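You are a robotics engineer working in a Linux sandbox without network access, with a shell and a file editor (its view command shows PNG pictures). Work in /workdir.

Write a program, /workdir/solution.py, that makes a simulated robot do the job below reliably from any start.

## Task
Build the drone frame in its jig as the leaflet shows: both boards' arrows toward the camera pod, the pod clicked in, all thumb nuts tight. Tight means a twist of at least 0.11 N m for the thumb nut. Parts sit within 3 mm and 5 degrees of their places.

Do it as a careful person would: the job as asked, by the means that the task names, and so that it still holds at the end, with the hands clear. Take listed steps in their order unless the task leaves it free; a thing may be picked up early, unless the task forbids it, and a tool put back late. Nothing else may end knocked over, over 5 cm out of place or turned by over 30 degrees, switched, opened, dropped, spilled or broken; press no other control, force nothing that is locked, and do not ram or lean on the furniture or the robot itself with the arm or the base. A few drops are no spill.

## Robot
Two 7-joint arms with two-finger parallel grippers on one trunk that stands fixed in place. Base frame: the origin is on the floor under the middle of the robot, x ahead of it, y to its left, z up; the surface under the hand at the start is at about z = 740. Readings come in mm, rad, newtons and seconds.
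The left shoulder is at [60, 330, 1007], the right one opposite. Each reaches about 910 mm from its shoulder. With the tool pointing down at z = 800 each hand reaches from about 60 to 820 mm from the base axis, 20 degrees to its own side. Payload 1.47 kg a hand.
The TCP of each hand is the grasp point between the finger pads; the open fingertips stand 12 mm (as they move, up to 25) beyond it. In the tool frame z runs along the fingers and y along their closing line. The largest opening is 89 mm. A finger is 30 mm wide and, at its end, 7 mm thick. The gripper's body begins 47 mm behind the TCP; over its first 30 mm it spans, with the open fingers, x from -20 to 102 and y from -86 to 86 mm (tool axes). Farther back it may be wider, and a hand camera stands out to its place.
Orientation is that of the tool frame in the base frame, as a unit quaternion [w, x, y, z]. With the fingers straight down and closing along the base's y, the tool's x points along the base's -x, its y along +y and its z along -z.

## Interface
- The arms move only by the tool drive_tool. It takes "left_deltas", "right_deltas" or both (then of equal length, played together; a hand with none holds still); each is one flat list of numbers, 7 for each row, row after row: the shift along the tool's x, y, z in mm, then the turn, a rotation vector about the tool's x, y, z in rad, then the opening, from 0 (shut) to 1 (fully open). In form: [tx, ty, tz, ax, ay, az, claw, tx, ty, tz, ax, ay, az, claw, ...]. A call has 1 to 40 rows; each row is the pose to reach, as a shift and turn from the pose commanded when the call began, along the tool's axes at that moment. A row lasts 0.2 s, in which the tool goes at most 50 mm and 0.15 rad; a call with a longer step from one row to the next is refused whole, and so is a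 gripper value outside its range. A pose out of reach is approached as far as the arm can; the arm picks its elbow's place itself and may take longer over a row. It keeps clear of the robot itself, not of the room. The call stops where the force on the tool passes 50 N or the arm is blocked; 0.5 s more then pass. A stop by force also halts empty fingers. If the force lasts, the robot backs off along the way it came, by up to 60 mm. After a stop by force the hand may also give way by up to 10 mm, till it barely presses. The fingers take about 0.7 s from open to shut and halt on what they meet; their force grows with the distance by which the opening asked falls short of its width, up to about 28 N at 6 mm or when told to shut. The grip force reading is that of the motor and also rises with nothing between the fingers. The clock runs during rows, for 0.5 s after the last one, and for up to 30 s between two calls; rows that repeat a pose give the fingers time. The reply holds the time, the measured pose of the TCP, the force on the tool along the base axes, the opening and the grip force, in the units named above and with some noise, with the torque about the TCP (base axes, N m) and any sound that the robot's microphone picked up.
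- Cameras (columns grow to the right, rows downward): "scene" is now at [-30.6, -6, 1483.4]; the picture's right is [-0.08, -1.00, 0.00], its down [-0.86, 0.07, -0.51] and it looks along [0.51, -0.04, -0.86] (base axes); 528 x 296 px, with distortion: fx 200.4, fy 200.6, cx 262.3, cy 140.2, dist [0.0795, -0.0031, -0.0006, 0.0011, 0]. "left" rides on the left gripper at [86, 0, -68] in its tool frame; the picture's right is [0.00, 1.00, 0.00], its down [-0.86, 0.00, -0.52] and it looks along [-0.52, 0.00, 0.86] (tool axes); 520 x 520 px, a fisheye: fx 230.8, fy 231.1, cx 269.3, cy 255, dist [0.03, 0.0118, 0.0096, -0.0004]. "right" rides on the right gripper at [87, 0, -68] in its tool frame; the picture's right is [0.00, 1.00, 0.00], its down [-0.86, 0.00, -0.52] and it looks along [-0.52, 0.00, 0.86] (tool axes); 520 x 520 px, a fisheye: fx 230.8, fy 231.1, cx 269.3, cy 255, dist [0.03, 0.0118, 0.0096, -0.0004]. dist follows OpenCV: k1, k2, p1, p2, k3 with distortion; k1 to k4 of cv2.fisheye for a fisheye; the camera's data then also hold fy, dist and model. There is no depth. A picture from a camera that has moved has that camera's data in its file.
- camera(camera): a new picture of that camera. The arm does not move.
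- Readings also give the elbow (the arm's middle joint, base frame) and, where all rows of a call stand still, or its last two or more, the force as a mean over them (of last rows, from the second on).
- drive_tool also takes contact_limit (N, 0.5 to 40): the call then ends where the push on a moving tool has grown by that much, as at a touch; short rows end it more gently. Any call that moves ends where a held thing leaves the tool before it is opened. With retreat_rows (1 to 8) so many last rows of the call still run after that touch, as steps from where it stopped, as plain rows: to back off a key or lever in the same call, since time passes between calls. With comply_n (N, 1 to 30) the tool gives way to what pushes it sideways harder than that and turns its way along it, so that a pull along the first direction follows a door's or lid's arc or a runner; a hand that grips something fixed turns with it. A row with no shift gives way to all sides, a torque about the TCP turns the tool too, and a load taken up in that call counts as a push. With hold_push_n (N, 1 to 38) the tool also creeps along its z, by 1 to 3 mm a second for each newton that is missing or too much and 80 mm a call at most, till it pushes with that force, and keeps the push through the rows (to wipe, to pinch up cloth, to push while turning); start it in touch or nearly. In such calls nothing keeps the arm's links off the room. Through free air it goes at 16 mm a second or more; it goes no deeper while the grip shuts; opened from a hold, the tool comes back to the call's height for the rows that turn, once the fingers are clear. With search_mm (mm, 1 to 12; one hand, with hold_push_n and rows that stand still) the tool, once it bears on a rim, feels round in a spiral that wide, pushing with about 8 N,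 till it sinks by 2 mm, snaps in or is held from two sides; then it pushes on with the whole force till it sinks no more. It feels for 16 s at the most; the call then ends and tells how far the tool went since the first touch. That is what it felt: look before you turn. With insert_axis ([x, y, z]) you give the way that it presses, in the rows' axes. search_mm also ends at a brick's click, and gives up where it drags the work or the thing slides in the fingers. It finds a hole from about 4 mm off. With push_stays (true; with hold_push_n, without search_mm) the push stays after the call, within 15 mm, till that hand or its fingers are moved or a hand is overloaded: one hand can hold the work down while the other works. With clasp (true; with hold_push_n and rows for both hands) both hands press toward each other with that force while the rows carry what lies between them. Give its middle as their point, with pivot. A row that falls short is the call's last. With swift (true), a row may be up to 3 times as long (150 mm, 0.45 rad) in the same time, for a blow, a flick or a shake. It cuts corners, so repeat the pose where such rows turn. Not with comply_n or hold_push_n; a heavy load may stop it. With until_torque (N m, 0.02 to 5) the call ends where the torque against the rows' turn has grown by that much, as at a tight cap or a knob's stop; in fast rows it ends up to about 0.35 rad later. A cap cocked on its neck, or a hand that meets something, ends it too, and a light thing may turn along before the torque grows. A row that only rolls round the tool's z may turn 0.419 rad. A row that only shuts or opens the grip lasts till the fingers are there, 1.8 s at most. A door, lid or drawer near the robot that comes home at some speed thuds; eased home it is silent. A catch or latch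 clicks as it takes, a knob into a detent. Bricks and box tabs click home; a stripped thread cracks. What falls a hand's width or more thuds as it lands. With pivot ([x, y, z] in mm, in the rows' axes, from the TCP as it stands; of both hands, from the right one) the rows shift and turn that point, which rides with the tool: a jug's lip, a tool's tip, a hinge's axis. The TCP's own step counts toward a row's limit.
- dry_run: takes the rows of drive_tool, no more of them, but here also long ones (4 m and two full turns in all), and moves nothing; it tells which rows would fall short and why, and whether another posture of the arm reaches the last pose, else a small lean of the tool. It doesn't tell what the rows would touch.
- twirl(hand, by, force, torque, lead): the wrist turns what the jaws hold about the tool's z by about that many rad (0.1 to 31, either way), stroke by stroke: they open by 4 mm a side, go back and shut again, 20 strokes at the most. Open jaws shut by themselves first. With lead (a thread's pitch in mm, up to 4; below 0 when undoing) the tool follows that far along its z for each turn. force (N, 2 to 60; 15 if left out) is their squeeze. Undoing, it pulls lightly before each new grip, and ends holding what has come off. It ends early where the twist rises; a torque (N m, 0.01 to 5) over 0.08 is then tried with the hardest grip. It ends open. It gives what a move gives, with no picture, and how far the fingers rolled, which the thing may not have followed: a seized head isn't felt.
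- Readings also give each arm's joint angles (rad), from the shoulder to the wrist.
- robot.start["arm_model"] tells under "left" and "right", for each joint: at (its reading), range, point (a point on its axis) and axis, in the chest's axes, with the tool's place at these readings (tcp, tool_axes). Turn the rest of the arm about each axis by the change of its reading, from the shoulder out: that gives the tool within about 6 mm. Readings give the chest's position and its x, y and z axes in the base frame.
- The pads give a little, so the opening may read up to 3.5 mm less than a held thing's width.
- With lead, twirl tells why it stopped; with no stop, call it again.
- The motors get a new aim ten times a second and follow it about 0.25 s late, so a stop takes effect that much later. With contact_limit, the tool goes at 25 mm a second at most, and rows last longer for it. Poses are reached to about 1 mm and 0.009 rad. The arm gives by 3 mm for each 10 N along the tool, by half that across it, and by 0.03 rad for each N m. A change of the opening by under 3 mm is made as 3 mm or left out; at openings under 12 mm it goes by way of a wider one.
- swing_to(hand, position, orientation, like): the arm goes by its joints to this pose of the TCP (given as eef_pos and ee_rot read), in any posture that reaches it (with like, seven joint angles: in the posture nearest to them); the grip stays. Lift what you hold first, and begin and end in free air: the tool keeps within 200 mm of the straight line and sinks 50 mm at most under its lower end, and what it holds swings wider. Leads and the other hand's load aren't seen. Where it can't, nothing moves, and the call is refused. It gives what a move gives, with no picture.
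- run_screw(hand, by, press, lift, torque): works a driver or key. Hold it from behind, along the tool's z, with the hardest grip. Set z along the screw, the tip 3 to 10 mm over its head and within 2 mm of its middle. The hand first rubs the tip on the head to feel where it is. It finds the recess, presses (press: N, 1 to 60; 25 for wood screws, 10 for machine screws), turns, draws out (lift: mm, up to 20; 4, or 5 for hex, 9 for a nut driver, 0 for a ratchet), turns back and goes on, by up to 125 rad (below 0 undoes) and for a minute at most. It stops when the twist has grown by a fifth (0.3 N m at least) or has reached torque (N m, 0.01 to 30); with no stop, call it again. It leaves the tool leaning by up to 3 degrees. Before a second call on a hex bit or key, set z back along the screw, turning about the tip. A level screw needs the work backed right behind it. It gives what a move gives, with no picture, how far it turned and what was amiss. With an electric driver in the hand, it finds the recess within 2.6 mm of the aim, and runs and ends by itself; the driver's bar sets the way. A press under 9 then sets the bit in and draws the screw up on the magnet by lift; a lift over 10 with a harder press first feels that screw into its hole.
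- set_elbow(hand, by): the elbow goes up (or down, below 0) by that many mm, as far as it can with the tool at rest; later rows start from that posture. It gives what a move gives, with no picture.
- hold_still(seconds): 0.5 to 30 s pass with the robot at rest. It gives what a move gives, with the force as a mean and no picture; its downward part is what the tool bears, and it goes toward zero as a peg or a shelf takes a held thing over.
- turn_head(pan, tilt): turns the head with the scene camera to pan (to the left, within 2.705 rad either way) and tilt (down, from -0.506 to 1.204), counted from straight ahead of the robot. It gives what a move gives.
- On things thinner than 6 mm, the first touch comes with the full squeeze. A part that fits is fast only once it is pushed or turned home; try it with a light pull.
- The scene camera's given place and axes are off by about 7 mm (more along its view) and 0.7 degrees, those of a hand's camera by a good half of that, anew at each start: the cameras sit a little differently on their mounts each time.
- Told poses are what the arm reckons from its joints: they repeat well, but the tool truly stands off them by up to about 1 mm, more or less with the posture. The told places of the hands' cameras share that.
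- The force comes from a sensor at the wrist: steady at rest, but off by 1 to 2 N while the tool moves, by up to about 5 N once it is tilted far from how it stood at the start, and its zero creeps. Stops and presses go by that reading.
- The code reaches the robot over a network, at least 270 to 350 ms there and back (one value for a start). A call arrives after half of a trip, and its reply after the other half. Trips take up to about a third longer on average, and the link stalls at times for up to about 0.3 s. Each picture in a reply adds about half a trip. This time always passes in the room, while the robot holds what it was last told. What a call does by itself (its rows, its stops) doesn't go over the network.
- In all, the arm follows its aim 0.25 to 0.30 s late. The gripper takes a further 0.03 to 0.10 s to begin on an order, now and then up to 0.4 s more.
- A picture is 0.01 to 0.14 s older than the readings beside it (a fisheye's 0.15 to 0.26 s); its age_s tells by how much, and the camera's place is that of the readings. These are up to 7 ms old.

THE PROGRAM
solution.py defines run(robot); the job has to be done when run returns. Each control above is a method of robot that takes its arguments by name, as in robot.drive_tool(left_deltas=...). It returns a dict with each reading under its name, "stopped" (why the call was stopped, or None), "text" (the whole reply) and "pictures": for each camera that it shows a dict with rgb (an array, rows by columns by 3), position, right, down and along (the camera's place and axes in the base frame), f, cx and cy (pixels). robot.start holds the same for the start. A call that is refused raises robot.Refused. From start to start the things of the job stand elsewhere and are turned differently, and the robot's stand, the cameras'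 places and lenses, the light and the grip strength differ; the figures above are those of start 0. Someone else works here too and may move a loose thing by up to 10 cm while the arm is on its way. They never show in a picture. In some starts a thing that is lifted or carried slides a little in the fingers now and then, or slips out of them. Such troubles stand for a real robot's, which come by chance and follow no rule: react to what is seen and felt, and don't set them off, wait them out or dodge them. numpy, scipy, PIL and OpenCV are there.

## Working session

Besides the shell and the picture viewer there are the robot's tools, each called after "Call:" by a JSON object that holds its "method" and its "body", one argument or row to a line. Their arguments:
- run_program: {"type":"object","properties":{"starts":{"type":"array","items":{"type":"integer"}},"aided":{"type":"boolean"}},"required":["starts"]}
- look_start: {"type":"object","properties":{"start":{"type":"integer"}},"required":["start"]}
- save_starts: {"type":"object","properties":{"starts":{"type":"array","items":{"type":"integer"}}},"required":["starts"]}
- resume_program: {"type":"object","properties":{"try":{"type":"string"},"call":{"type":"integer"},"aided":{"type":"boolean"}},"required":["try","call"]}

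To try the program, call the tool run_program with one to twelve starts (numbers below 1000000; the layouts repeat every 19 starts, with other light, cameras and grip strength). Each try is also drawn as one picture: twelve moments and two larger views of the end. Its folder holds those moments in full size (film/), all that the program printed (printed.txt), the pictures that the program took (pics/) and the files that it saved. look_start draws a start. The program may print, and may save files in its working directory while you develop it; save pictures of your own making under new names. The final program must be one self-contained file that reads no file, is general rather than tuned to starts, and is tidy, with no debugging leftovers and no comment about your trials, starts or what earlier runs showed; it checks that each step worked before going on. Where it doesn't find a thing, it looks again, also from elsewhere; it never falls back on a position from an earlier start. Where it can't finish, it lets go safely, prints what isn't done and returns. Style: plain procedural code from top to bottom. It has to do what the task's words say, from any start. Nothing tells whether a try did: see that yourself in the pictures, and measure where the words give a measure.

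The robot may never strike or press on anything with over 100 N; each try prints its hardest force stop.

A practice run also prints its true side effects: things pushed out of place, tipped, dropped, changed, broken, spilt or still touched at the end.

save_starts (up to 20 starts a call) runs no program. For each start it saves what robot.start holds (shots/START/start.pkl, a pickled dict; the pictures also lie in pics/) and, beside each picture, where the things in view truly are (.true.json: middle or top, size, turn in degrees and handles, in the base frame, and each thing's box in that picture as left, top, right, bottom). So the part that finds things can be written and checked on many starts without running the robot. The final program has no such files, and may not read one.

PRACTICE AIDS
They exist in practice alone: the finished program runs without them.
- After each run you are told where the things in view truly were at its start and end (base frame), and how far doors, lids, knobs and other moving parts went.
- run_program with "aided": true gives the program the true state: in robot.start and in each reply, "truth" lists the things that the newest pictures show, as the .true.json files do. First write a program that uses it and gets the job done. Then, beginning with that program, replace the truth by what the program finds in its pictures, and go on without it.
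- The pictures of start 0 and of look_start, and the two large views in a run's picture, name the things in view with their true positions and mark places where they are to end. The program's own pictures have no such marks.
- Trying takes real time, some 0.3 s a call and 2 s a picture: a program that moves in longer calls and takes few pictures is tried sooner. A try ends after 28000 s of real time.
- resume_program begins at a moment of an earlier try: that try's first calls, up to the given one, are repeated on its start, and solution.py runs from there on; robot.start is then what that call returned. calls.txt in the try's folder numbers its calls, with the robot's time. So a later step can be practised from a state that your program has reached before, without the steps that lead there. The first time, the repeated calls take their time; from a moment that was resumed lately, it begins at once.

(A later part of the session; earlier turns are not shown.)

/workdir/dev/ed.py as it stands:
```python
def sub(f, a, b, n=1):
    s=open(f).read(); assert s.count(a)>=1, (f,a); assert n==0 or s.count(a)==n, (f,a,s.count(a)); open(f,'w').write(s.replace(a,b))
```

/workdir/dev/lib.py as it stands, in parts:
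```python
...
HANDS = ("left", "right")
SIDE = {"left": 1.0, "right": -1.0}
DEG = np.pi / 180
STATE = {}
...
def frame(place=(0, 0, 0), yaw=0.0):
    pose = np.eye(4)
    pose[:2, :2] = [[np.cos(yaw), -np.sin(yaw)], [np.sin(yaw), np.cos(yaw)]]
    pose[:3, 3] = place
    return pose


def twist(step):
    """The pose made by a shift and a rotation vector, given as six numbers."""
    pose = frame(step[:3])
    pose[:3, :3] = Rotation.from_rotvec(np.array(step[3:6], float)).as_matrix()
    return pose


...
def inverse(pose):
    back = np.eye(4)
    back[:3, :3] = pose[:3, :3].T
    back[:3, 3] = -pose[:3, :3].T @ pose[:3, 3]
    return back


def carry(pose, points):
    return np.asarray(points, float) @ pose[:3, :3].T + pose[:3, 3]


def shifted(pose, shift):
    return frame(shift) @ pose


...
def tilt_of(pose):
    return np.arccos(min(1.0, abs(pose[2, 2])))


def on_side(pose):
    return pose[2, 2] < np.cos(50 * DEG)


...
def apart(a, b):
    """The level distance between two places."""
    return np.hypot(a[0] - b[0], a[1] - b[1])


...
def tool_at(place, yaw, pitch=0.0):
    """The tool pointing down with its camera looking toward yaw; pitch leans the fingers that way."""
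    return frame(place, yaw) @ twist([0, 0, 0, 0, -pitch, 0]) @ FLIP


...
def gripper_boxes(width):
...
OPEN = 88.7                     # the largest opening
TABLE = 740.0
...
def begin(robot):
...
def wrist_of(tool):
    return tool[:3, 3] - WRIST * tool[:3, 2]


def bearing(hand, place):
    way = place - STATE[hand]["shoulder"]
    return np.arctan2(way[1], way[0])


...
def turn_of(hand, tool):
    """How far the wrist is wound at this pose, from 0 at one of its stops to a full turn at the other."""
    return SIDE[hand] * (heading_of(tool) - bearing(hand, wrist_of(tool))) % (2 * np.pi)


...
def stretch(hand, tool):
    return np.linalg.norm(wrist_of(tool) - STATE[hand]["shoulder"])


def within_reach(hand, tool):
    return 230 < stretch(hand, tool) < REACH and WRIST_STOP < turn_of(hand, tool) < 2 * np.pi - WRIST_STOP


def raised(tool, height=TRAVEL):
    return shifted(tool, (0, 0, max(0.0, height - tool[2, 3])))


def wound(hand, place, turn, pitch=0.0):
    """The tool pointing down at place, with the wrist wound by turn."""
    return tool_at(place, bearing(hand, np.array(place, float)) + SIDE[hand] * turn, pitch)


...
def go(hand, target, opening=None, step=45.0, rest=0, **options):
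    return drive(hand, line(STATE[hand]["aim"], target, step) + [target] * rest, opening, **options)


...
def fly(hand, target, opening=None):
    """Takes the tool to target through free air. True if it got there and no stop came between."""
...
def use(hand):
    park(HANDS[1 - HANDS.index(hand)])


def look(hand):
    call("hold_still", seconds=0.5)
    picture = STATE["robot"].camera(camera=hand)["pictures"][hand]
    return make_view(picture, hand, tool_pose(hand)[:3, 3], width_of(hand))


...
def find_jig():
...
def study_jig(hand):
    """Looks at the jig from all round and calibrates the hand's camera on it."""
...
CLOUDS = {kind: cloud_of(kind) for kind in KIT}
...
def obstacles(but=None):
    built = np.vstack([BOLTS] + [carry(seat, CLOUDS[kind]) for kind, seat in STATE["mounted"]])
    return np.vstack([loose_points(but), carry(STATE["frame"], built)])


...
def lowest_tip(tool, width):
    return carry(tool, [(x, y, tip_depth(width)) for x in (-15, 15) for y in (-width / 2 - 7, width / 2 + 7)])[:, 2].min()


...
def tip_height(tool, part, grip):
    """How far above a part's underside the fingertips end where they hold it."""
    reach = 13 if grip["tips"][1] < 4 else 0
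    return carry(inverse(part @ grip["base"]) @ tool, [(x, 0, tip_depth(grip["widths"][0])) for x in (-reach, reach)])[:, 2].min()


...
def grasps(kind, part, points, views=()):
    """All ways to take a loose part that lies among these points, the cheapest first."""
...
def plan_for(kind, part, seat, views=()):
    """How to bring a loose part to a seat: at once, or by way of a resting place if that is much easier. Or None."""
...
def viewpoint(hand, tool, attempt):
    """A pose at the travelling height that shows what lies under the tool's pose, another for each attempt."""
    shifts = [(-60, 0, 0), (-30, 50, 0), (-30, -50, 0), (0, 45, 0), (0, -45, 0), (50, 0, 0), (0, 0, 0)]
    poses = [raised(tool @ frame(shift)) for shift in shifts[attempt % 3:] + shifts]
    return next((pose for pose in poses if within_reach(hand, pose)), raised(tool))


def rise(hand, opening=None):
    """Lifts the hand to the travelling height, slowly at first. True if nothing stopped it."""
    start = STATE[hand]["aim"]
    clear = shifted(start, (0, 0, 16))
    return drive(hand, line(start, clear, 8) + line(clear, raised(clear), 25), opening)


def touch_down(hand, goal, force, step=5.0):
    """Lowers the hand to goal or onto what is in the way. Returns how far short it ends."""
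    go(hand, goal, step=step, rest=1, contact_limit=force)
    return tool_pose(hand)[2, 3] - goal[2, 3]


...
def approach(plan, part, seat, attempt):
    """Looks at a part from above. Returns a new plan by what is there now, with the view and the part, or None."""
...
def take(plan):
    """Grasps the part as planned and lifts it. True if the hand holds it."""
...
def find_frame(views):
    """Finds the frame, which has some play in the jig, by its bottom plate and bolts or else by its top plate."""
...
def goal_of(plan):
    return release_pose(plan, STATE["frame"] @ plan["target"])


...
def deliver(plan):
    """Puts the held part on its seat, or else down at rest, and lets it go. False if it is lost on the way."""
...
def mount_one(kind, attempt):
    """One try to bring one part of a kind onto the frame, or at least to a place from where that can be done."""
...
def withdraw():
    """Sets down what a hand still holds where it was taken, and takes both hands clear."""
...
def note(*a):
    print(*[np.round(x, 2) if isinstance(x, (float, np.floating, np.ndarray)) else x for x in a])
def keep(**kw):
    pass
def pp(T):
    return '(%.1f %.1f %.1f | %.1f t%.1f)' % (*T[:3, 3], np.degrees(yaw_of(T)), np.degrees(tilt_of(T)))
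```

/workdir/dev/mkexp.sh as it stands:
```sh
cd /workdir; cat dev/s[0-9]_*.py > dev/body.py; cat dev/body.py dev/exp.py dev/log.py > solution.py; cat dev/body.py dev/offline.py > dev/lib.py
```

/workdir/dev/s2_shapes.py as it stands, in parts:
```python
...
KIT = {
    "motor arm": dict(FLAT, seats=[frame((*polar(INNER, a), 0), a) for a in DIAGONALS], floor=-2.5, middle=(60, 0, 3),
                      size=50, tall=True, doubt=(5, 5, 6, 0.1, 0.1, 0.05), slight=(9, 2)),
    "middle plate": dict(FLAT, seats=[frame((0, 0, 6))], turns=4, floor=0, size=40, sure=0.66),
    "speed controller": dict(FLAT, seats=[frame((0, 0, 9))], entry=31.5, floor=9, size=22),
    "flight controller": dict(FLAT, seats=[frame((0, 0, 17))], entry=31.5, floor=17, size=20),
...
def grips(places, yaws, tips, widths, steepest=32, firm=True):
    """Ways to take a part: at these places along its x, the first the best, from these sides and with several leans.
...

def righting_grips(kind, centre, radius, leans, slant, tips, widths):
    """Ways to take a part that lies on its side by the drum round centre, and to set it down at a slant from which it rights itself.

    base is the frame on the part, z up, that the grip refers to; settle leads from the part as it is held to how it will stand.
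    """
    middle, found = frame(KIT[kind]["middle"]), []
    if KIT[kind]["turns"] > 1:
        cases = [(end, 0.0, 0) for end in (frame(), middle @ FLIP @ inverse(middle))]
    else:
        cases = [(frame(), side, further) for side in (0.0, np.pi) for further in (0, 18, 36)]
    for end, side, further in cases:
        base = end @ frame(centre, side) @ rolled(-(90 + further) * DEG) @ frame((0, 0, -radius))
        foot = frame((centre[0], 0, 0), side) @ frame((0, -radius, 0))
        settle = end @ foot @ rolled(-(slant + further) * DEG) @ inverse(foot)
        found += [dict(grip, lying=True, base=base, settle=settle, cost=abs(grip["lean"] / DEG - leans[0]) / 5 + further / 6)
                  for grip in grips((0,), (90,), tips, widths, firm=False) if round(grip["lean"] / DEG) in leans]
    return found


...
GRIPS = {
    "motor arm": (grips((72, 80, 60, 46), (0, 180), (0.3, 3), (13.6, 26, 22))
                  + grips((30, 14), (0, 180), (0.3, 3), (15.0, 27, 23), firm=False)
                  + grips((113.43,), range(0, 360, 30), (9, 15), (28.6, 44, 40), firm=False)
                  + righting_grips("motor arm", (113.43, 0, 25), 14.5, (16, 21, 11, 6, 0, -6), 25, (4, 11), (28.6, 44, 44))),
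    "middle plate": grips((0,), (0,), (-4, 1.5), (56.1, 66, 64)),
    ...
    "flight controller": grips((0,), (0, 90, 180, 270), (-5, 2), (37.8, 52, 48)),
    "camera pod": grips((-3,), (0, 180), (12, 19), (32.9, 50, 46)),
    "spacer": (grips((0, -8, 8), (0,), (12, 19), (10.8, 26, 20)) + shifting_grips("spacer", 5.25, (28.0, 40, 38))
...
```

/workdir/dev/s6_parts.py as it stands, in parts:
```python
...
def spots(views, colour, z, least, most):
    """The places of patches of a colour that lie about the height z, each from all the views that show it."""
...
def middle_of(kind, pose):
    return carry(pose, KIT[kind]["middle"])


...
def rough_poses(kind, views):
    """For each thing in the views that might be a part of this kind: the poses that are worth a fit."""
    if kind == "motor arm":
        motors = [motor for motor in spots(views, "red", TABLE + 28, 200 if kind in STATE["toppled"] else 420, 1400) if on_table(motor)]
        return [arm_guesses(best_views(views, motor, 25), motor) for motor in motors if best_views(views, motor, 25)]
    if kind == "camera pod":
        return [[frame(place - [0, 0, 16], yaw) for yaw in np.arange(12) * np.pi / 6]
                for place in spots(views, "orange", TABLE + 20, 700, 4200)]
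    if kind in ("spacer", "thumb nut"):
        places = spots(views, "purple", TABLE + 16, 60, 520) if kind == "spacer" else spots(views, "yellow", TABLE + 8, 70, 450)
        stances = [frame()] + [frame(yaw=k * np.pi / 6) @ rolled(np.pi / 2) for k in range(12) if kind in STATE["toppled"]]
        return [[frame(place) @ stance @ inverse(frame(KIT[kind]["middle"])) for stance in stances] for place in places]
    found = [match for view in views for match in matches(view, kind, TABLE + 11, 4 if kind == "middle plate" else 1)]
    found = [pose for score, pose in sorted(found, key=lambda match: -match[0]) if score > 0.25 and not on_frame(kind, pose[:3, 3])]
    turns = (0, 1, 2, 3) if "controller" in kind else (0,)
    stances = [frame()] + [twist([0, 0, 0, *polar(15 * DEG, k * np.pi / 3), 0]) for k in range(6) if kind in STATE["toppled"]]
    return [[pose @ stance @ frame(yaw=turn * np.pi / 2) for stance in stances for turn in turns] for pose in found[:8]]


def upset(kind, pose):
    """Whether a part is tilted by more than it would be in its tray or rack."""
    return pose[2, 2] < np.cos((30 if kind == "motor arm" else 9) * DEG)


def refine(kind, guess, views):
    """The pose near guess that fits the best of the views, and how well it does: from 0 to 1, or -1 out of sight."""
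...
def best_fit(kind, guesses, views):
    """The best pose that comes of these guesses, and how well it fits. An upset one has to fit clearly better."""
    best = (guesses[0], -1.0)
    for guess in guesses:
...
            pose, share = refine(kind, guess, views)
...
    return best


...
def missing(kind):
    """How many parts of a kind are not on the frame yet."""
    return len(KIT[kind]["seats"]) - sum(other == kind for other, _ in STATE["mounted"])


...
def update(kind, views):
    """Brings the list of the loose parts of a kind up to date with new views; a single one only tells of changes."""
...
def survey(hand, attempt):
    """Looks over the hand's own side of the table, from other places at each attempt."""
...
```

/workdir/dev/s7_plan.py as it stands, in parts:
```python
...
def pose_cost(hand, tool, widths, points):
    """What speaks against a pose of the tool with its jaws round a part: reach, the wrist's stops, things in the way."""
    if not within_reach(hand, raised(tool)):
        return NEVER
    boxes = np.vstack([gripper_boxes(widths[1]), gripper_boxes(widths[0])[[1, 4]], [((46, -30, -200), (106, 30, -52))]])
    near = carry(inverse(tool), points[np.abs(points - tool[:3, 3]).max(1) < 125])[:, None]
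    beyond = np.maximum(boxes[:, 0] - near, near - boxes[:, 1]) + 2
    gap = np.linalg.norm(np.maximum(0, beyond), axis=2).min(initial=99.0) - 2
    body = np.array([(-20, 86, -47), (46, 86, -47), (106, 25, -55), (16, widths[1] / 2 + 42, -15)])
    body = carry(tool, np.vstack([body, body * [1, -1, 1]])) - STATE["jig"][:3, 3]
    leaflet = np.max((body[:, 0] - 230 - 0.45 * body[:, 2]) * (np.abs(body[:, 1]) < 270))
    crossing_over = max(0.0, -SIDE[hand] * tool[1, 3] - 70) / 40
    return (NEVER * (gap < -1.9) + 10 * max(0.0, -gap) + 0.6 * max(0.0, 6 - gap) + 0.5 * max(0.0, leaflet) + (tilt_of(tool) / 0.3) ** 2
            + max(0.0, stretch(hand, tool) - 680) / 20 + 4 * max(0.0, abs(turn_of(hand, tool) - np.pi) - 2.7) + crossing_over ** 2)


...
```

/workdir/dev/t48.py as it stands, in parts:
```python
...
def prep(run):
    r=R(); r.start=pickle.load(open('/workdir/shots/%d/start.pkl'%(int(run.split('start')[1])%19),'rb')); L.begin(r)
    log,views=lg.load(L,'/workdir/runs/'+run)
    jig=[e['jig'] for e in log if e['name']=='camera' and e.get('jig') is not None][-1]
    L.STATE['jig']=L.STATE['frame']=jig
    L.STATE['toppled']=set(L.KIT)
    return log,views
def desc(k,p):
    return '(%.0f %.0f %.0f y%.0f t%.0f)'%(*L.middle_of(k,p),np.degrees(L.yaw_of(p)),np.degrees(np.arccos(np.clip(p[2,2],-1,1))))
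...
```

View /workdir/tmp/a.png

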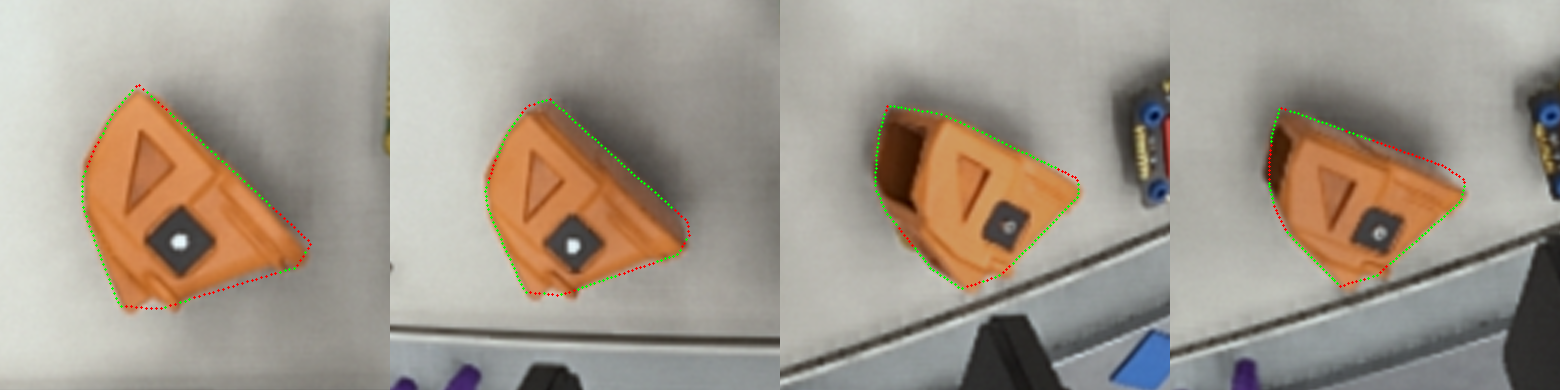

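```bash
cd /workdir/dev; python - <<'E'
from ed import sub
sub('s2_shapes.py', 'def righting_grips(kind, centre, radius, leans, slant, tips, widths):', 'def righting_grips(kind, centre, radius, leans, slant, tips, widths, sides=(0, 180)):')
sub('s2_shapes.py', 'cases = [(frame(), side, further) for side in (0.0, np.pi) for further in (0, 18, 36)]', 'cases = [(frame(), side * DEG, further) for side in sides for further in (0, 18, 36)]')
sub('s2_shapes.py', '''    "camera pod": grips((-3,), (0, 180), (12, 19), (32.9, 50, 46)),''', '''    "camera pod": (grips((-3,), (0, 180), (12, 19), (32.9, 50, 46))
                   + righting_grips("camera pod", (0.7, 0, 15), 17.5, (11, 16, 6, 0), 25, (6, 13), (57.5, 72, 70))
                   + righting_grips("camera pod", (0, 0, 15), 24, (6, 11, 0, -6), 30, (10, 16), (32.9, 50, 46), (90, 270))),''')
sub('s6_parts.py', '''        return [[frame(place - [0, 0, 16], yaw) for yaw in np.arange(12) * np.pi / 6]
                for place in spots(views, "orange", TABLE + 20, 700, 4200)]
''', '''        tilts = [(0, 0)] + [(85, 0), (-85, 0), (0, 110), (0, -105), (0, 25), (0, -25), (25, 0), (-25, 0)] * (kind in STATE["toppled"])
        stances = [frame(yaw=k * np.pi / 6) @ twist(np.r_[0, 0, 0, tilt, 0] * DEG) for tilt in tilts for k in range(12)]
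        return [[frame(place) @ stance @ frame((0, 0, -16)) for stance in stances] for place in spots(views, "orange", TABLE + 20, 700, 4200)]
''')
sub('s6_parts.py', '''    best = (guesses[0], -1.0)
    for guess in guesses:
        if best[1] < 0.85 or not upset(kind, guess):
            pose, share = refine(kind, guess, views)
            best = max(best, (pose, share - 0.08 * upset(kind, guess)), key=lambda result: result[1])
    return best
''', '''    best = (-1.0, guesses[0], -1.0)
    for guess in guesses:
        if best[0] < 0.85 or not upset(kind, guess):
            pose, share = refine(kind, guess, views)
            best = max(best, (share - 0.08 * upset(kind, guess), pose, share), key=lambda result: result[0])
    return best[1:]
''')
E
cat > exp.py <<'E'


def setup(robot):
    begin(robot)
    STATE["jig"] = find_jig()
    for hand in HANDS[::-1]:
        use(hand)
        views = study_jig(hand)
        STATE["frame"] = STATE["jig"]
        find_frame(views)
        survey(hand, 0)
    return np.random.default_rng(int(abs(robot.start['left_eef_pos'][0] * 10 + robot.start['right_eef_pos'][1] * 7)))


def truths(kind, hand):
    r = STATE['robot'].camera(camera=hand)
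    return [(x['centre'], x['yaw'], x['tilt']) for x in r.get('truth', []) if x.get('name') == kind]


def lay_down(kind, part, rng, slot):
    """Takes an upright part and lays it on its side on the table."""
    saved = GRIPS[kind]
    if kind == 'motor arm':
        GRIPS[kind] = [g for g in saved if g['x'] > 100 and abs(np.cos(g['yaw'])) < 0.1]
    ways = grasps(kind, part, obstacles(part))
    GRIPS[kind] = saved
    if not ways:
        note('NO WAY', kind)
        return False
    plan = dict(ways[0], seat=None, loose=part); hand = plan['hand']
    use(hand); fly(hand, viewpoint(hand, plan['tool'], 0), OPEN); plan['view'] = look(hand)
    if not take(plan):
        note('NOT TAKEN', kind)
        STATE['held'] = None; rise(hand)
        return False
    place = STATE['jig'][:3, 3] + [slot[0], SIDE[hand] * slot[1], 0]
    heading = bearing(hand, place) + np.pi + rng.uniform(-0.5, 0.5)
    tool = tool_at(place, heading, -(64 if kind != 'thumb nut' else 68) * DEG)
    low = min(carry(tool @ plan['held'], CLOUDS[kind])[:, 2].min() - 2 * (kind == 'motor arm'), lowest_tip(tool, plan['grip']['widths'][0]))
    tool = shifted(tool, (0, 0, TABLE + 2 - low))
    ok = fly(hand, shifted(tool, (0, 0, 20)))
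    touch_down(hand, tool, 5)
    go(hand, STATE[hand]['aim'], plan['grip']['widths'][1] + 10, rest=2)
    STATE['held'] = None
    rise(hand)
    STATE['toppled'].add(kind)
    fly(hand, viewpoint(hand, tool_at(place, heading), 0), OPEN)
    update(kind, [look(hand)])
    note('LAID', kind, ok, place, min(truths(kind, hand), key=lambda t: apart(t[0], place), default=None), [pp(p) for p in STATE['loose'][kind]])
    return True


def mount_lying(kind):
    """Mounts the part that lies on its side (or the one last laid down) first."""
    before = missing(kind)
    for attempt in range(9):
        mount_one(kind, attempt)
        if missing(kind) < before:
            return True
    return False


def run(robot):
    rng = setup(robot)
    real_next = globals()['next_task']
    for kind, slot in (('motor arm', (185, 30)), ('spacer', (-165, 150)), ('thumb nut', (170, 60)), ('camera pod', (180, 10)), ('spacer', (165, 110)), ('thumb nut', (-160, 120))):
        part = [p for p in STATE['loose'][kind] if apart(p[:3, 3], STATE['jig'][:3, 3]) > 185][0]
        if not lay_down(kind, part, rng, slot):
            continue
        for attempt in range(4):
            lying = [p for p in STATE['loose'][kind] if on_side(p)]
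            if not lying:
                break
            seat = KIT[kind]['seats'][0]
            plan = plan_for(kind, lying[0], seat)
            plan = plan and approach(plan, lying[0], seat, attempt)
            if plan is None:
                note('NO PLAN', kind); continue
            hand = plan['hand']
            taken = take(plan)
            note('goal', pp(goal_of(plan)), pp(STATE['frame'] @ plan['target']), 'wrist', wrist_of(goal_of(plan)), 'turn', turn_of(hand, goal_of(plan)))
            try:
                delivered = taken and deliver(plan)
            except GiveUp as e:
                note('GIVEUP', e); withdraw(); delivered = False
            note('joints', np.array(STATE['reading'][hand + '_joint angles']))
            STATE['held'] = None
            rise(hand)
            place = (STATE['frame'] @ plan['target'])[:3, 3] if delivered else plan['part'][:3, 3]
            fly(hand, viewpoint(hand, wound(hand, (*place[:2], 780), np.pi), 0), OPEN)
            update(kind, [look(hand)])
            note('RIGHTED?', kind, taken, delivered, place, min(truths(kind, hand), key=lambda t: apart(t[0], place), default=None), [pp(p) for p in STATE['loose'][kind]])
    keep(what='end', state={k: v for k, v in STATE.items() if k not in ('robot', 'reading', 'held')})
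E
sh mkexp.sh
cat > t52.py <<'E'
from t48 import *
for run,ns,k,c in [('026_start0',(243,246),'motor arm',(598,230,751)),('026_start3',(243,246),'motor arm',(467,121,751)),('026_start0',(129,132),'spacer',(518,-250,751)),('026_start5',(74,77),'spacer',(759,-189,745)),('022_start53',(74,),'motor arm',(701,54,751)),
      ('026_start0',(176,179),'thumb nut',(451,-232,753)),('026_start3',(197,200),'thumb nut',(587,-187,747)),('026_start5',(176,179),'thumb nut',(493,-224,753)),('026_start1',(197,200),'camera pod',(501,-325,769)),('026_start0',(221,224),'flight controller',(378,-147,750)),('026_start5',(212,215),'flight controller',(556,-259,757)),('026_start1',(303,306),'middle plate',(454,44,762))]:
    log,views=prep(run); vs=[views[n] for n in ns]; t=time.time()
    L.update(k,vs); t1=time.time()-t
    p=min(L.STATE['loose'][k],key=lambda p:L.apart(L.middle_of(k,p),c),default=None)
    if p is None: print(run,k,'none'); continue
    t=time.time(); plan=L.plan_for(k,p,L.KIT[k]['seats'][0],vs[:1])
    if plan is None: print(run,k,desc(k,p),'no plan'); continue
    g=L.goal_of(plan)
    print(run,k,desc(k,p),plan['hand'],'lean',round(plan['grip']['lean']/L.DEG),'w',plan['grip']['widths'][0],'cost %.1f'%plan['cost'],'tips %.1f'%L.tip_height(plan['tool'],plan['part'],plan['grip']),'tool',L.pp(plan['tool']),'goal',L.pp(g),'wrist',L.wrist_of(g).round(),'turn %.1f'%L.turn_of(plan['hand'],g),'lift %.1f'%(g[2,3]-(L.STATE['frame']@plan['target']@L.inverse(plan['held']))[2,3]),'%.1fs %.1fs'%(t1,time.time()-t))
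E
OMP_NUM_THREADS=1 python t52.py
```

```text
026_start0 motor arm (583 224 752 y-65 t92) left lean 0 w 28.6 cost 35.1 tips 6.5 tool (621.8 183.3 769.5 | 25.7 t15.8) goal (251.5 53.2 775.9 | 180.0 t65.0) wrist [475.  53. 880.] turn 0.6 lift 0.0 2.7s 1.3s
026_start3 motor arm (467 108 758 y8 t125) left lean 11 w 28.6 cost 33.3 tips 9.6 tool (515.8 137.9 770.1 | 96.9 t11.9) goal (518.0 129.3 783.9 | 98.0 t54.0) wrist [546. -69. 929.] turn 5.5 lift 0.0 2.0s 1.4s
026_start0 spacer (517 -252 757 y-174 t90) right lean 0 w 28.0 cost 31.6 tips 0.3 tool (506.0 -252.8 776.8 | 6.2 t0.2) goal (268.5 -0.3 765.5 | 180.0 t0.0) wrist [ 269.   -0. 1013.] turn 1.0 lift 0.4 0.4s 0.7s
026_start5 spacer (759 -188 746 y-22 t90) right lean 21 w 10.8 cost 29.2 tips 0.4 tool (754.9 -199.3 768.9 | -111.5 t20.7) goal (539.1 -31.3 779.7 | -75.0 t60.0) wrist [484. 175. 903.] turn 5.3 lift 0.0 0.8s 0.7s
022_start53 motor arm (704 38 748 y12 t90) left lean 16 w 28.6 cost 19.4 tips 9.8 tool (749.1 77.6 769.7 | 101.3 t16.5) goal (410.8 -46.3 782.9 | 180.0 t49.0) wrist [597. -46. 945.] turn 0.6 lift 0.0 1.8s 1.3s
026_start0 thumb nut (452 -232 754 y60 t92) right lean 6 w 15.5 cost 20.3 tips 2.5 tool (461.0 -237.8 773.0 | -29.8 t8.2) goal (255.2 8.4 767.0 | -75.0 t56.0) wrist [202. 206. 905.] turn 5.8 lift 0.0 1.6s 0.5s
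026_start3 thumb nut (587 -187 747 y34 t85) right lean 11 w 15.5 cost 30.4 tips 3.4 tool (593.4 -195.9 768.6 | -55.9 t6.1) goal (389.1 -42.6 779.4 | -60.0 t51.0) wrist [293. 124. 935.] turn 5.3 lift 0.0 1.4s 0.5s
026_start5 thumb nut (492 -224 754 y-64 t93) right lean 11 w 15.5 cost 38.8 tips 3.4 tool (502.2 -219.2 774.7 | 26.2 t8.2) goal (539.6 -41.8 778.9 | -60.0 t51.0) wrist [444. 124. 934.] turn 5.1 lift 0.0 3.1s 0.5s
026_start1 camera pod (505 -324 757 y127 t79) right lean 16 w 57.5 cost 18.3 tips 8.8 tool (505.2 -323.2 769.5 | 37.3 t4.8) goal (358.7 -99.2 771.2 | -90.0 t49.0) wrist [359.  87. 933.] turn 5.7 lift 0.0 2.0s 0.1s
026_start0 flight controller (379 -148 749 y32 t20) right lean -11 w 37.8 cost 13.4 tips -0.9 tool (377.6 -146.3 772.4 | 121.9 t8.9) goal (435.8 -0.3 796.7 | -179.9 t11.0) wrist [ 483.   -0. 1039.] turn 0.7 lift 2.0 1.0s 0.0s
026_start5 flight controller (556 -259 756 y93 t24) right lean -6 w 37.8 cost 15.1 tips -4.3 tool (560.2 -258.3 773.6 | 3.3 t18.0) goal (626.9 -49.2 795.5 | 0.1 t6.0) wrist [ 601.  -49. 1041.] turn 3.6 lift 5.2 1.1s 0.0s
026_start1 middle plate (454 43 763 y81 t13) right lean 11 w 56.1 cost 3.1 tips -4.6 tool (452.6 43.9 779.5 | 80.1 t3.9) goal (534.1 -99.3 777.6 | 0.1 t11.0) wrist [ 581.  -99. 1020.] turn 3.6 lift 0.0 1.8s 0.1s
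```

```bash
cd /workdir/dev; python - <<'E'
from ed import sub
sub('s7_plan.py', '''    boxes = np.vstack([gripper_boxes(widths[1]), gripper_boxes(widths[0])[[1, 4]], [((46, -30, -200), (106, 30, -52))]])
    near = carry(inverse(tool), points[np.abs(points - tool[:3, 3]).max(1) < 125])[:, None]
''', '''    camera, wrist = ((46, -30, -200), (106, 30, -52)), ((-55, -55, -300), (55, 55, -110))
    boxes = np.vstack([gripper_boxes(widths[1]), gripper_boxes(widths[0])[[1, 4]], [camera, wrist]])
    near = carry(inverse(tool), points[np.abs(points - tool[:3, 3]).max(1) < (125 if tilt_of(tool) < 0.7 else 260)])[:, None]
''')
sub('s7_plan.py', '''    return 230''', '''    return 230''', 0) if False else None
sub('s7_plan.py', '''    if not within_reach(hand, raised(tool)):
''', '''    if not within_reach(hand, raised(tool)) or stretch(hand, tool) < 270 and tilt_of(tool) > 0.7:
''')
sub('s7_plan.py', '''+ crossing_over ** 2)''', '''+ crossing_over ** 2
            + 3 * (tilt_of(tool) > 0.7) * (abs(turn_of(hand, tool) - np.pi) - 1.2) ** 2)''')
E
sh mkexp.sh; OMP_NUM_THREADS=1 python t52.py | cut -c1-260
```

```text
026_start0 motor arm (583 224 752 y-65 t92) left lean 0 w 28.6 cost 35.3 tips 6.5 tool (621.8 183.3 769.5 | 25.7 t15.8) goal (249.5 -53.6 775.9 | -15.0 t65.0) wrist [ 33.   4. 880.] turn 4.5 lift 0.0 2.7s 1.5s
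026_start3 motor arm (467 108 758 y8 t125) left lean 11 w 28.6 cost 33.6 tips 9.6 tool (515.8 137.9 770.1 | 96.9 t11.9) goal (415.2 87.2 783.9 | -82.0 t54.0) wrist [387. 285. 929.] turn 1.8 lift 0.0 2.1s 1.6s
026_start0 spacer (517 -252 757 y-174 t90) right lean 0 w 28.0 cost 31.6 tips 0.3 tool (506.0 -252.8 776.8 | 6.2 t0.2) goal (268.5 -0.3 765.5 | 180.0 t0.0) wrist [ 269.   -0. 1013.] turn 1.0 lift 0.4 0.5s 0.8s
026_start5 spacer (759 -188 746 y-22 t90) right lean 21 w 10.8 cost 29.2 tips 0.4 tool (754.9 -199.3 768.9 | -111.5 t20.7) goal (526.0 -44.4 779.7 | -15.0 t60.0) wrist [319.  11. 903.] turn 4.3 lift 0.0 0.8s 0.8s
022_start53 motor arm (704 38 748 y12 t90) left lean 16 w 28.6 cost 23.1 tips 9.8 tool (749.1 77.6 769.7 | 101.3 t16.5) goal (396.8 -47.5 782.9 | -165.0 t49.0) wrist [577.   1. 945.] turn 0.8 lift 0.0 1.9s 1.4s
026_start0 thumb nut (452 -232 754 y60 t92) right lean 6 w 15.5 cost 20.3 tips 2.5 tool (461.0 -237.8 773.0 | -29.8 t8.2) goal (248.8 -2.7 767.0 | 15.0 t56.0) wrist [ 51. -56. 905.] turn 4.5 lift 0.0 1.6s 0.5s
026_start3 thumb nut (587 -187 747 y34 t85) right lean 11 w 15.5 cost 30.4 tips 3.4 tool (593.4 -195.9 768.6 | -55.9 t6.1) goal (384.8 -50.0 779.4 | -0.0 t51.0) wrist [193. -50. 935.] turn 4.3 lift 0.0 1.4s 0.5s
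026_start5 thumb nut (492 -224 754 y-64 t93) right lean 11 w 15.5 cost 38.8 tips 3.4 tool (502.2 -219.2 774.7 | 26.2 t8.2) goal (535.7 -47.0 778.9 | -15.0 t51.0) wrist [350.   3. 934.] turn 4.3 lift 0.0 3.2s 0.5s
026_start1 camera pod (505 -324 757 y127 t79) right lean 16 w 57.5 cost 18.8 tips 8.8 tool (505.2 -323.2 769.5 | 37.3 t4.8) goal (443.9 -98.6 781.2 | -0.0 t49.0) wrist [258. -99. 943.] turn 4.0 lift 0.0 2.0s 0.1s
026_start0 flight controller (379 -148 749 y32 t20) right lean -11 w 37.8 cost 13.4 tips -0.9 tool (377.6 -146.3 772.4 | 121.9 t8.9) goal (435.8 -0.3 796.7 | -179.9 t11.0) wrist [ 483.   -0. 1039.] turn 0.7 lift 2.0 0.9s 0.0s
026_start5 flight controller (556 -259 756 y93 t24) right lean -6 w 37.8 cost 15.1 tips -4.3 tool (560.2 -258.3 773.6 | 3.3 t18.0) goal (626.9 -49.2 795.5 | 0.1 t6.0) wrist [ 601.  -49. 1041.] turn 3.6 lift 5.2 1.0s 0.0s
026_start1 middle plate (454 43 763 y81 t13) right lean 11 w 56.1 cost 3.1 tips -4.6 tool (452.6 43.9 779.5 | 80.1 t3.9) goal (534.1 -99.3 777.6 | 0.1 t11.0) wrist [ 581.  -99. 1020.] turn 3.6 lift 0.0 1.8s 0.1s
```

Call:
{"method": "run_program", "body": {
  "starts": [0,1,3,5],
  "aided": true
}}

```text
start 0: the program ran to its end; ended at 541 s after 283 calls; force stops 0; side effects: none; picture: runs/027_start0/film.png
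truly, at the start (base frame, mm): motor arm middle [459.0, 372.0, 772.0], turned 0.0 degrees; motor arm middle [459.0, 314.0, 772.0], turned 0.0 degrees; motor arm middle [586.0, 238.0, 759.0], turned -73.0 degrees; motor arm middle [459.0, 198.0, 772.0], turned 0.0 degrees; middle plate middle [318.0, 215.0, 755.0], turned -90.0 degrees; top plate middle [318.0, 332.0, 756.0], turned -90.0 degrees; speed controller middle [318.0, -210.0, 757.0], turned -90.0 degrees; flight controller middle [318.0, -292.0, 757.0], turned -90.0 degrees; spacer middle [554.0, -316.0, 754.0], turned -164.0 degrees; spacer middle [508.0, -143.0, 754.0], turned -92.0 degrees; spacer middle [587.0, -167.0, 754.0], turned -20.0 degrees; spacer middle [607.0, -214.0, 754.0], turned -113.0 degrees; thumb nut middle [255.0, -242.0, 745.0], turned -139.0 degrees; thumb nut middle [405.0, -145.0, 745.0], turned -20.0 degrees; thumb nut middle [420.0, -277.0, 751.0], turned 47.0 degrees; thumb nut middle [406.0, -342.0, 751.0], turned -34.0 degrees
truly, at the end (base frame, mm): motor arm middle [459.0, 372.0, 772.0], turned 0.0 degrees; motor arm middle [459.0, 314.0, 772.0], turned 0.0 degrees; motor arm middle [270.0, -5.0, 759.0], turned -97.0 degrees; motor arm middle [459.0, 198.0, 772.0], turned 0.0 degrees; middle plate middle [318.0, 215.0, 755.0], turned -90.0 degrees; top plate middle [318.0, 332.0, 756.0], turned -90.0 degrees; speed controller middle [318.0, -210.0, 757.0], turned -90.0 degrees; flight controller middle [318.0, -292.0, 757.0], turned -90.0 degrees; spacer middle [257.0, 45.0, 754.0], turned 172.0 degrees; spacer middle [345.0, -2.0, 764.0], turned 37.0 degrees; thumb nut middle [255.0, -242.0, 745.0], turned -139.0 degrees; thumb nut middle [405.0, -145.0, 745.0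], turned -20.0 degrees; thumb nut middle [366.0, -127.0, 745.0], turned 35.0 degrees; camera pod middle [649.0, 6.0, 761.0], turned -159.0 degrees; hardware tray middle [400.0, -262.0, 748.0], turned -90.0 degrees; bottom plate middle [430.0, 14.0, 776.0], turned -90.0 degrees
real 775 s, began 17:04:32

start 1: the program ran to its end; ended at 478 s after 243 calls; force stops 0; side effects: none; picture: runs/027_start1/film.png
truly, at the start (base frame, mm): motor arm middle [564.0, 275.0, 772.0], turned -4.0 degrees; motor arm middle [560.0, 217.0, 772.0], turned -4.0 degrees; motor arm middle [556.0, 159.0, 772.0], turned -4.0 degrees; motor arm middle [568.0, 74.0, 772.0], turned 21.0 degrees; middle plate middle [412.0, 128.0, 755.0], turned -94.0 degrees; top plate middle [420.0, 245.0, 756.0], turned -94.0 degrees; speed controller middle [418.0, -310.0, 757.0], turned -90.0 degrees; flight controller middle [418.0, -392.0, 757.0], turned -90.0 degrees; spacer middle [638.0, -248.0, 754.0], turned 132.0 degrees; spacer middle [656.0, -451.0, 754.0], turned -8.0 degrees; spacer middle [574.0, -304.0, 759.0], turned 97.0 degrees; spacer middle [638.0, -284.0, 754.0], turned 96.0 degrees; thumb nut middle [497.0, -308.0, 751.0], turned 75.0 degrees; thumb nut middle [344.0, -487.0, 745.0], turned -84.0 degrees; thumb nut middle [521.0, -546.0, 745.0], turned 114.0 degrees; thumb nut middle [360.0, -356.0, 745.0], turned 120.0 degrees
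truly, at the end (base frame, mm): 
real 686 s, began 17:04:33

start 3: the program ran to its end; ended at 589 s after 316 calls; force stops 0; side effects: none; picture: runs/027_start3/film.png
truly, at the start (base frame, mm): motor arm middle [506.0, 319.0, 772.0], turned -1.0 degrees; motor arm middle [505.0, 261.0, 772.0], turned -1.0 degrees; motor arm middle [503.0, 203.0, 772.0], turned -1.0 degrees; motor arm middle [647.0, 145.0, 759.0], turned 108.0 degrees; middle plate middle [361.0, 166.0, 755.0], turned -91.0 degrees; top plate middle [364.0, 283.0, 756.0], turned -91.0 degrees; speed controller middle [368.0, -260.0, 757.0], turned -90.0 degrees; flight controller middle [368.0, -342.0, 757.0], turned -90.0 degrees; spacer middle [664.0, -197.0, 754.0], turned -86.0 degrees; spacer middle [659.0, -282.0, 754.0], turned 151.0 degrees; spacer middle [607.0, -324.0, 754.0], turned -164.0 degrees; spacer middle [639.0, -248.0, 754.0], turned 74.0 degrees; thumb nut middle [476.0, -233.0, 751.0], turned -32.0 degrees; thumb nut middle [420.0, -273.0, 751.0], turned -166.0 degrees; thumb nut middle [294.0, -341.0, 745.0], turned 88.0 degrees; thumb nut middle [444.0, -339.0, 751.0], turned 123.0 degrees
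truly, at the end (base frame, mm): motor arm middle [506.0, 319.0, 772.0], turned -1.0 degrees; motor arm middle [505.0, 261.0, 772.0], turned -1.0 degrees; motor arm middle [503.0, 203.0, 772.0], turned -1.0 degrees; motor arm middle [315.0, -53.0, 759.0], turned -100.0 degrees; middle plate middle [361.0, 166.0, 755.0], turned -91.0 degrees; top plate middle [364.0, 283.0, 756.0], turned -91.0 degrees; speed controller middle [368.0, -260.0, 757.0], turned -90.0 degrees; flight controller middle [368.0, -342.0, 757.0], turned -90.0 degrees; spacer middle [338.0, -100.0, 745.0], turned -28.0 degrees; thumb nut middle [476.0, -233.0, 751.0], turned -32.0 degrees; thumb nut middle [321.0, -167.0, 745.0], turned 71.0 degrees; thumb nut middle [444.0, -339.0, 751.0], turned 123.0 degrees; camera pod middle [693.0, -62.0, 770.0], turned -178.0 degrees; hardware tray middle [450.0, -312.0, 748.0], turned -90.0 degrees; bottom plate middle [480.0, -36.0, 776.0], turned -90.0 degrees; frame jig middle [480.0, -50.0, 747.0], turned -90.0 degrees
real 853 s, began 17:04:33

start 5: the program ran to its end; ended at 641 s after 335 calls; force stops 0; side effects: none; picture: runs/027_start5/film.png
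truly, at the start (base frame, mm): motor arm middle [659.0, 322.0, 772.0], turned 0.0 degrees; motor arm middle [659.0, 264.0, 772.0], turned 0.0 degrees; motor arm middle [659.0, 206.0, 772.0], turned 0.0 degrees; motor arm middle [772.0, 112.0, 767.0], turned 27.0 degrees; middle plate middle [518.0, 165.0, 755.0], turned -90.0 degrees; top plate middle [518.0, 282.0, 756.0], turned -90.0 degrees; speed controller middle [524.0, -248.0, 757.0], turned -88.0 degrees; flight controller middle [526.0, -330.0, 757.0], turned -88.0 degrees; spacer middle [681.0, -230.0, 759.0], turned -74.0 degrees; spacer middle [684.0, -330.0, 759.0], turned -110.0 degrees; spacer middle [802.0, -355.0, 754.0], turned -83.0 degrees; thumb nut middle [590.0, -431.0, 745.0], turned -61.0 degrees; thumb nut middle [570.0, -216.0, 751.0], turned -136.0 degrees; thumb nut middle [522.0, -432.0, 745.0], turned 154.0 degrees; thumb nut middle [705.0, -435.0, 745.0], turned -93.0 degrees; camera pod middle [605.0, -335.0, 766.0], turned 82.0 degrees
truly, at the end (base frame, mm): motor arm middle [659.0, 322.0, 772.0], turned 0.0 degrees; motor arm middle [841.0, 32.0, 751.0], turned -106.0 degrees; motor arm middle [659.0, 206.0, 772.0], turned 0.0 degrees; motor arm middle [772.0, 112.0, 767.0], turned 27.0 degrees; middle plate middle [518.0, 165.0, 755.0], turned -90.0 degrees; top plate middle [518.0, 282.0, 756.0], turned -90.0 degrees; speed controller middle [524.0, -248.0, 757.0], turned -88.0 degrees; flight controller middle [527.0, -330.0, 757.0], turned -88.0 degrees; spacer middle [681.0, -230.0, 759.0], turned -74.0 degrees; spacer middle [684.0, -331.0, 759.0], turned -110.0 degrees; spacer middle [491.0, -196.0, 745.0], turned -88.0 degrees; thumb nut middle [471.0, -169.0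, 745.0], turned -65.0 degrees; thumb nut middle [570.0, -216.0, 751.0], turned -136.0 degrees; thumb nut middle [799.0, -112.0, 745.0], turned 80.0 degrees; camera pod middle [465.0, -47.0, 761.0], turned 179.0 degrees; hardware tray middle [608.0, -297.0, 748.0], turned -88.0 degrees
real 912 s, began 17:04:33
```

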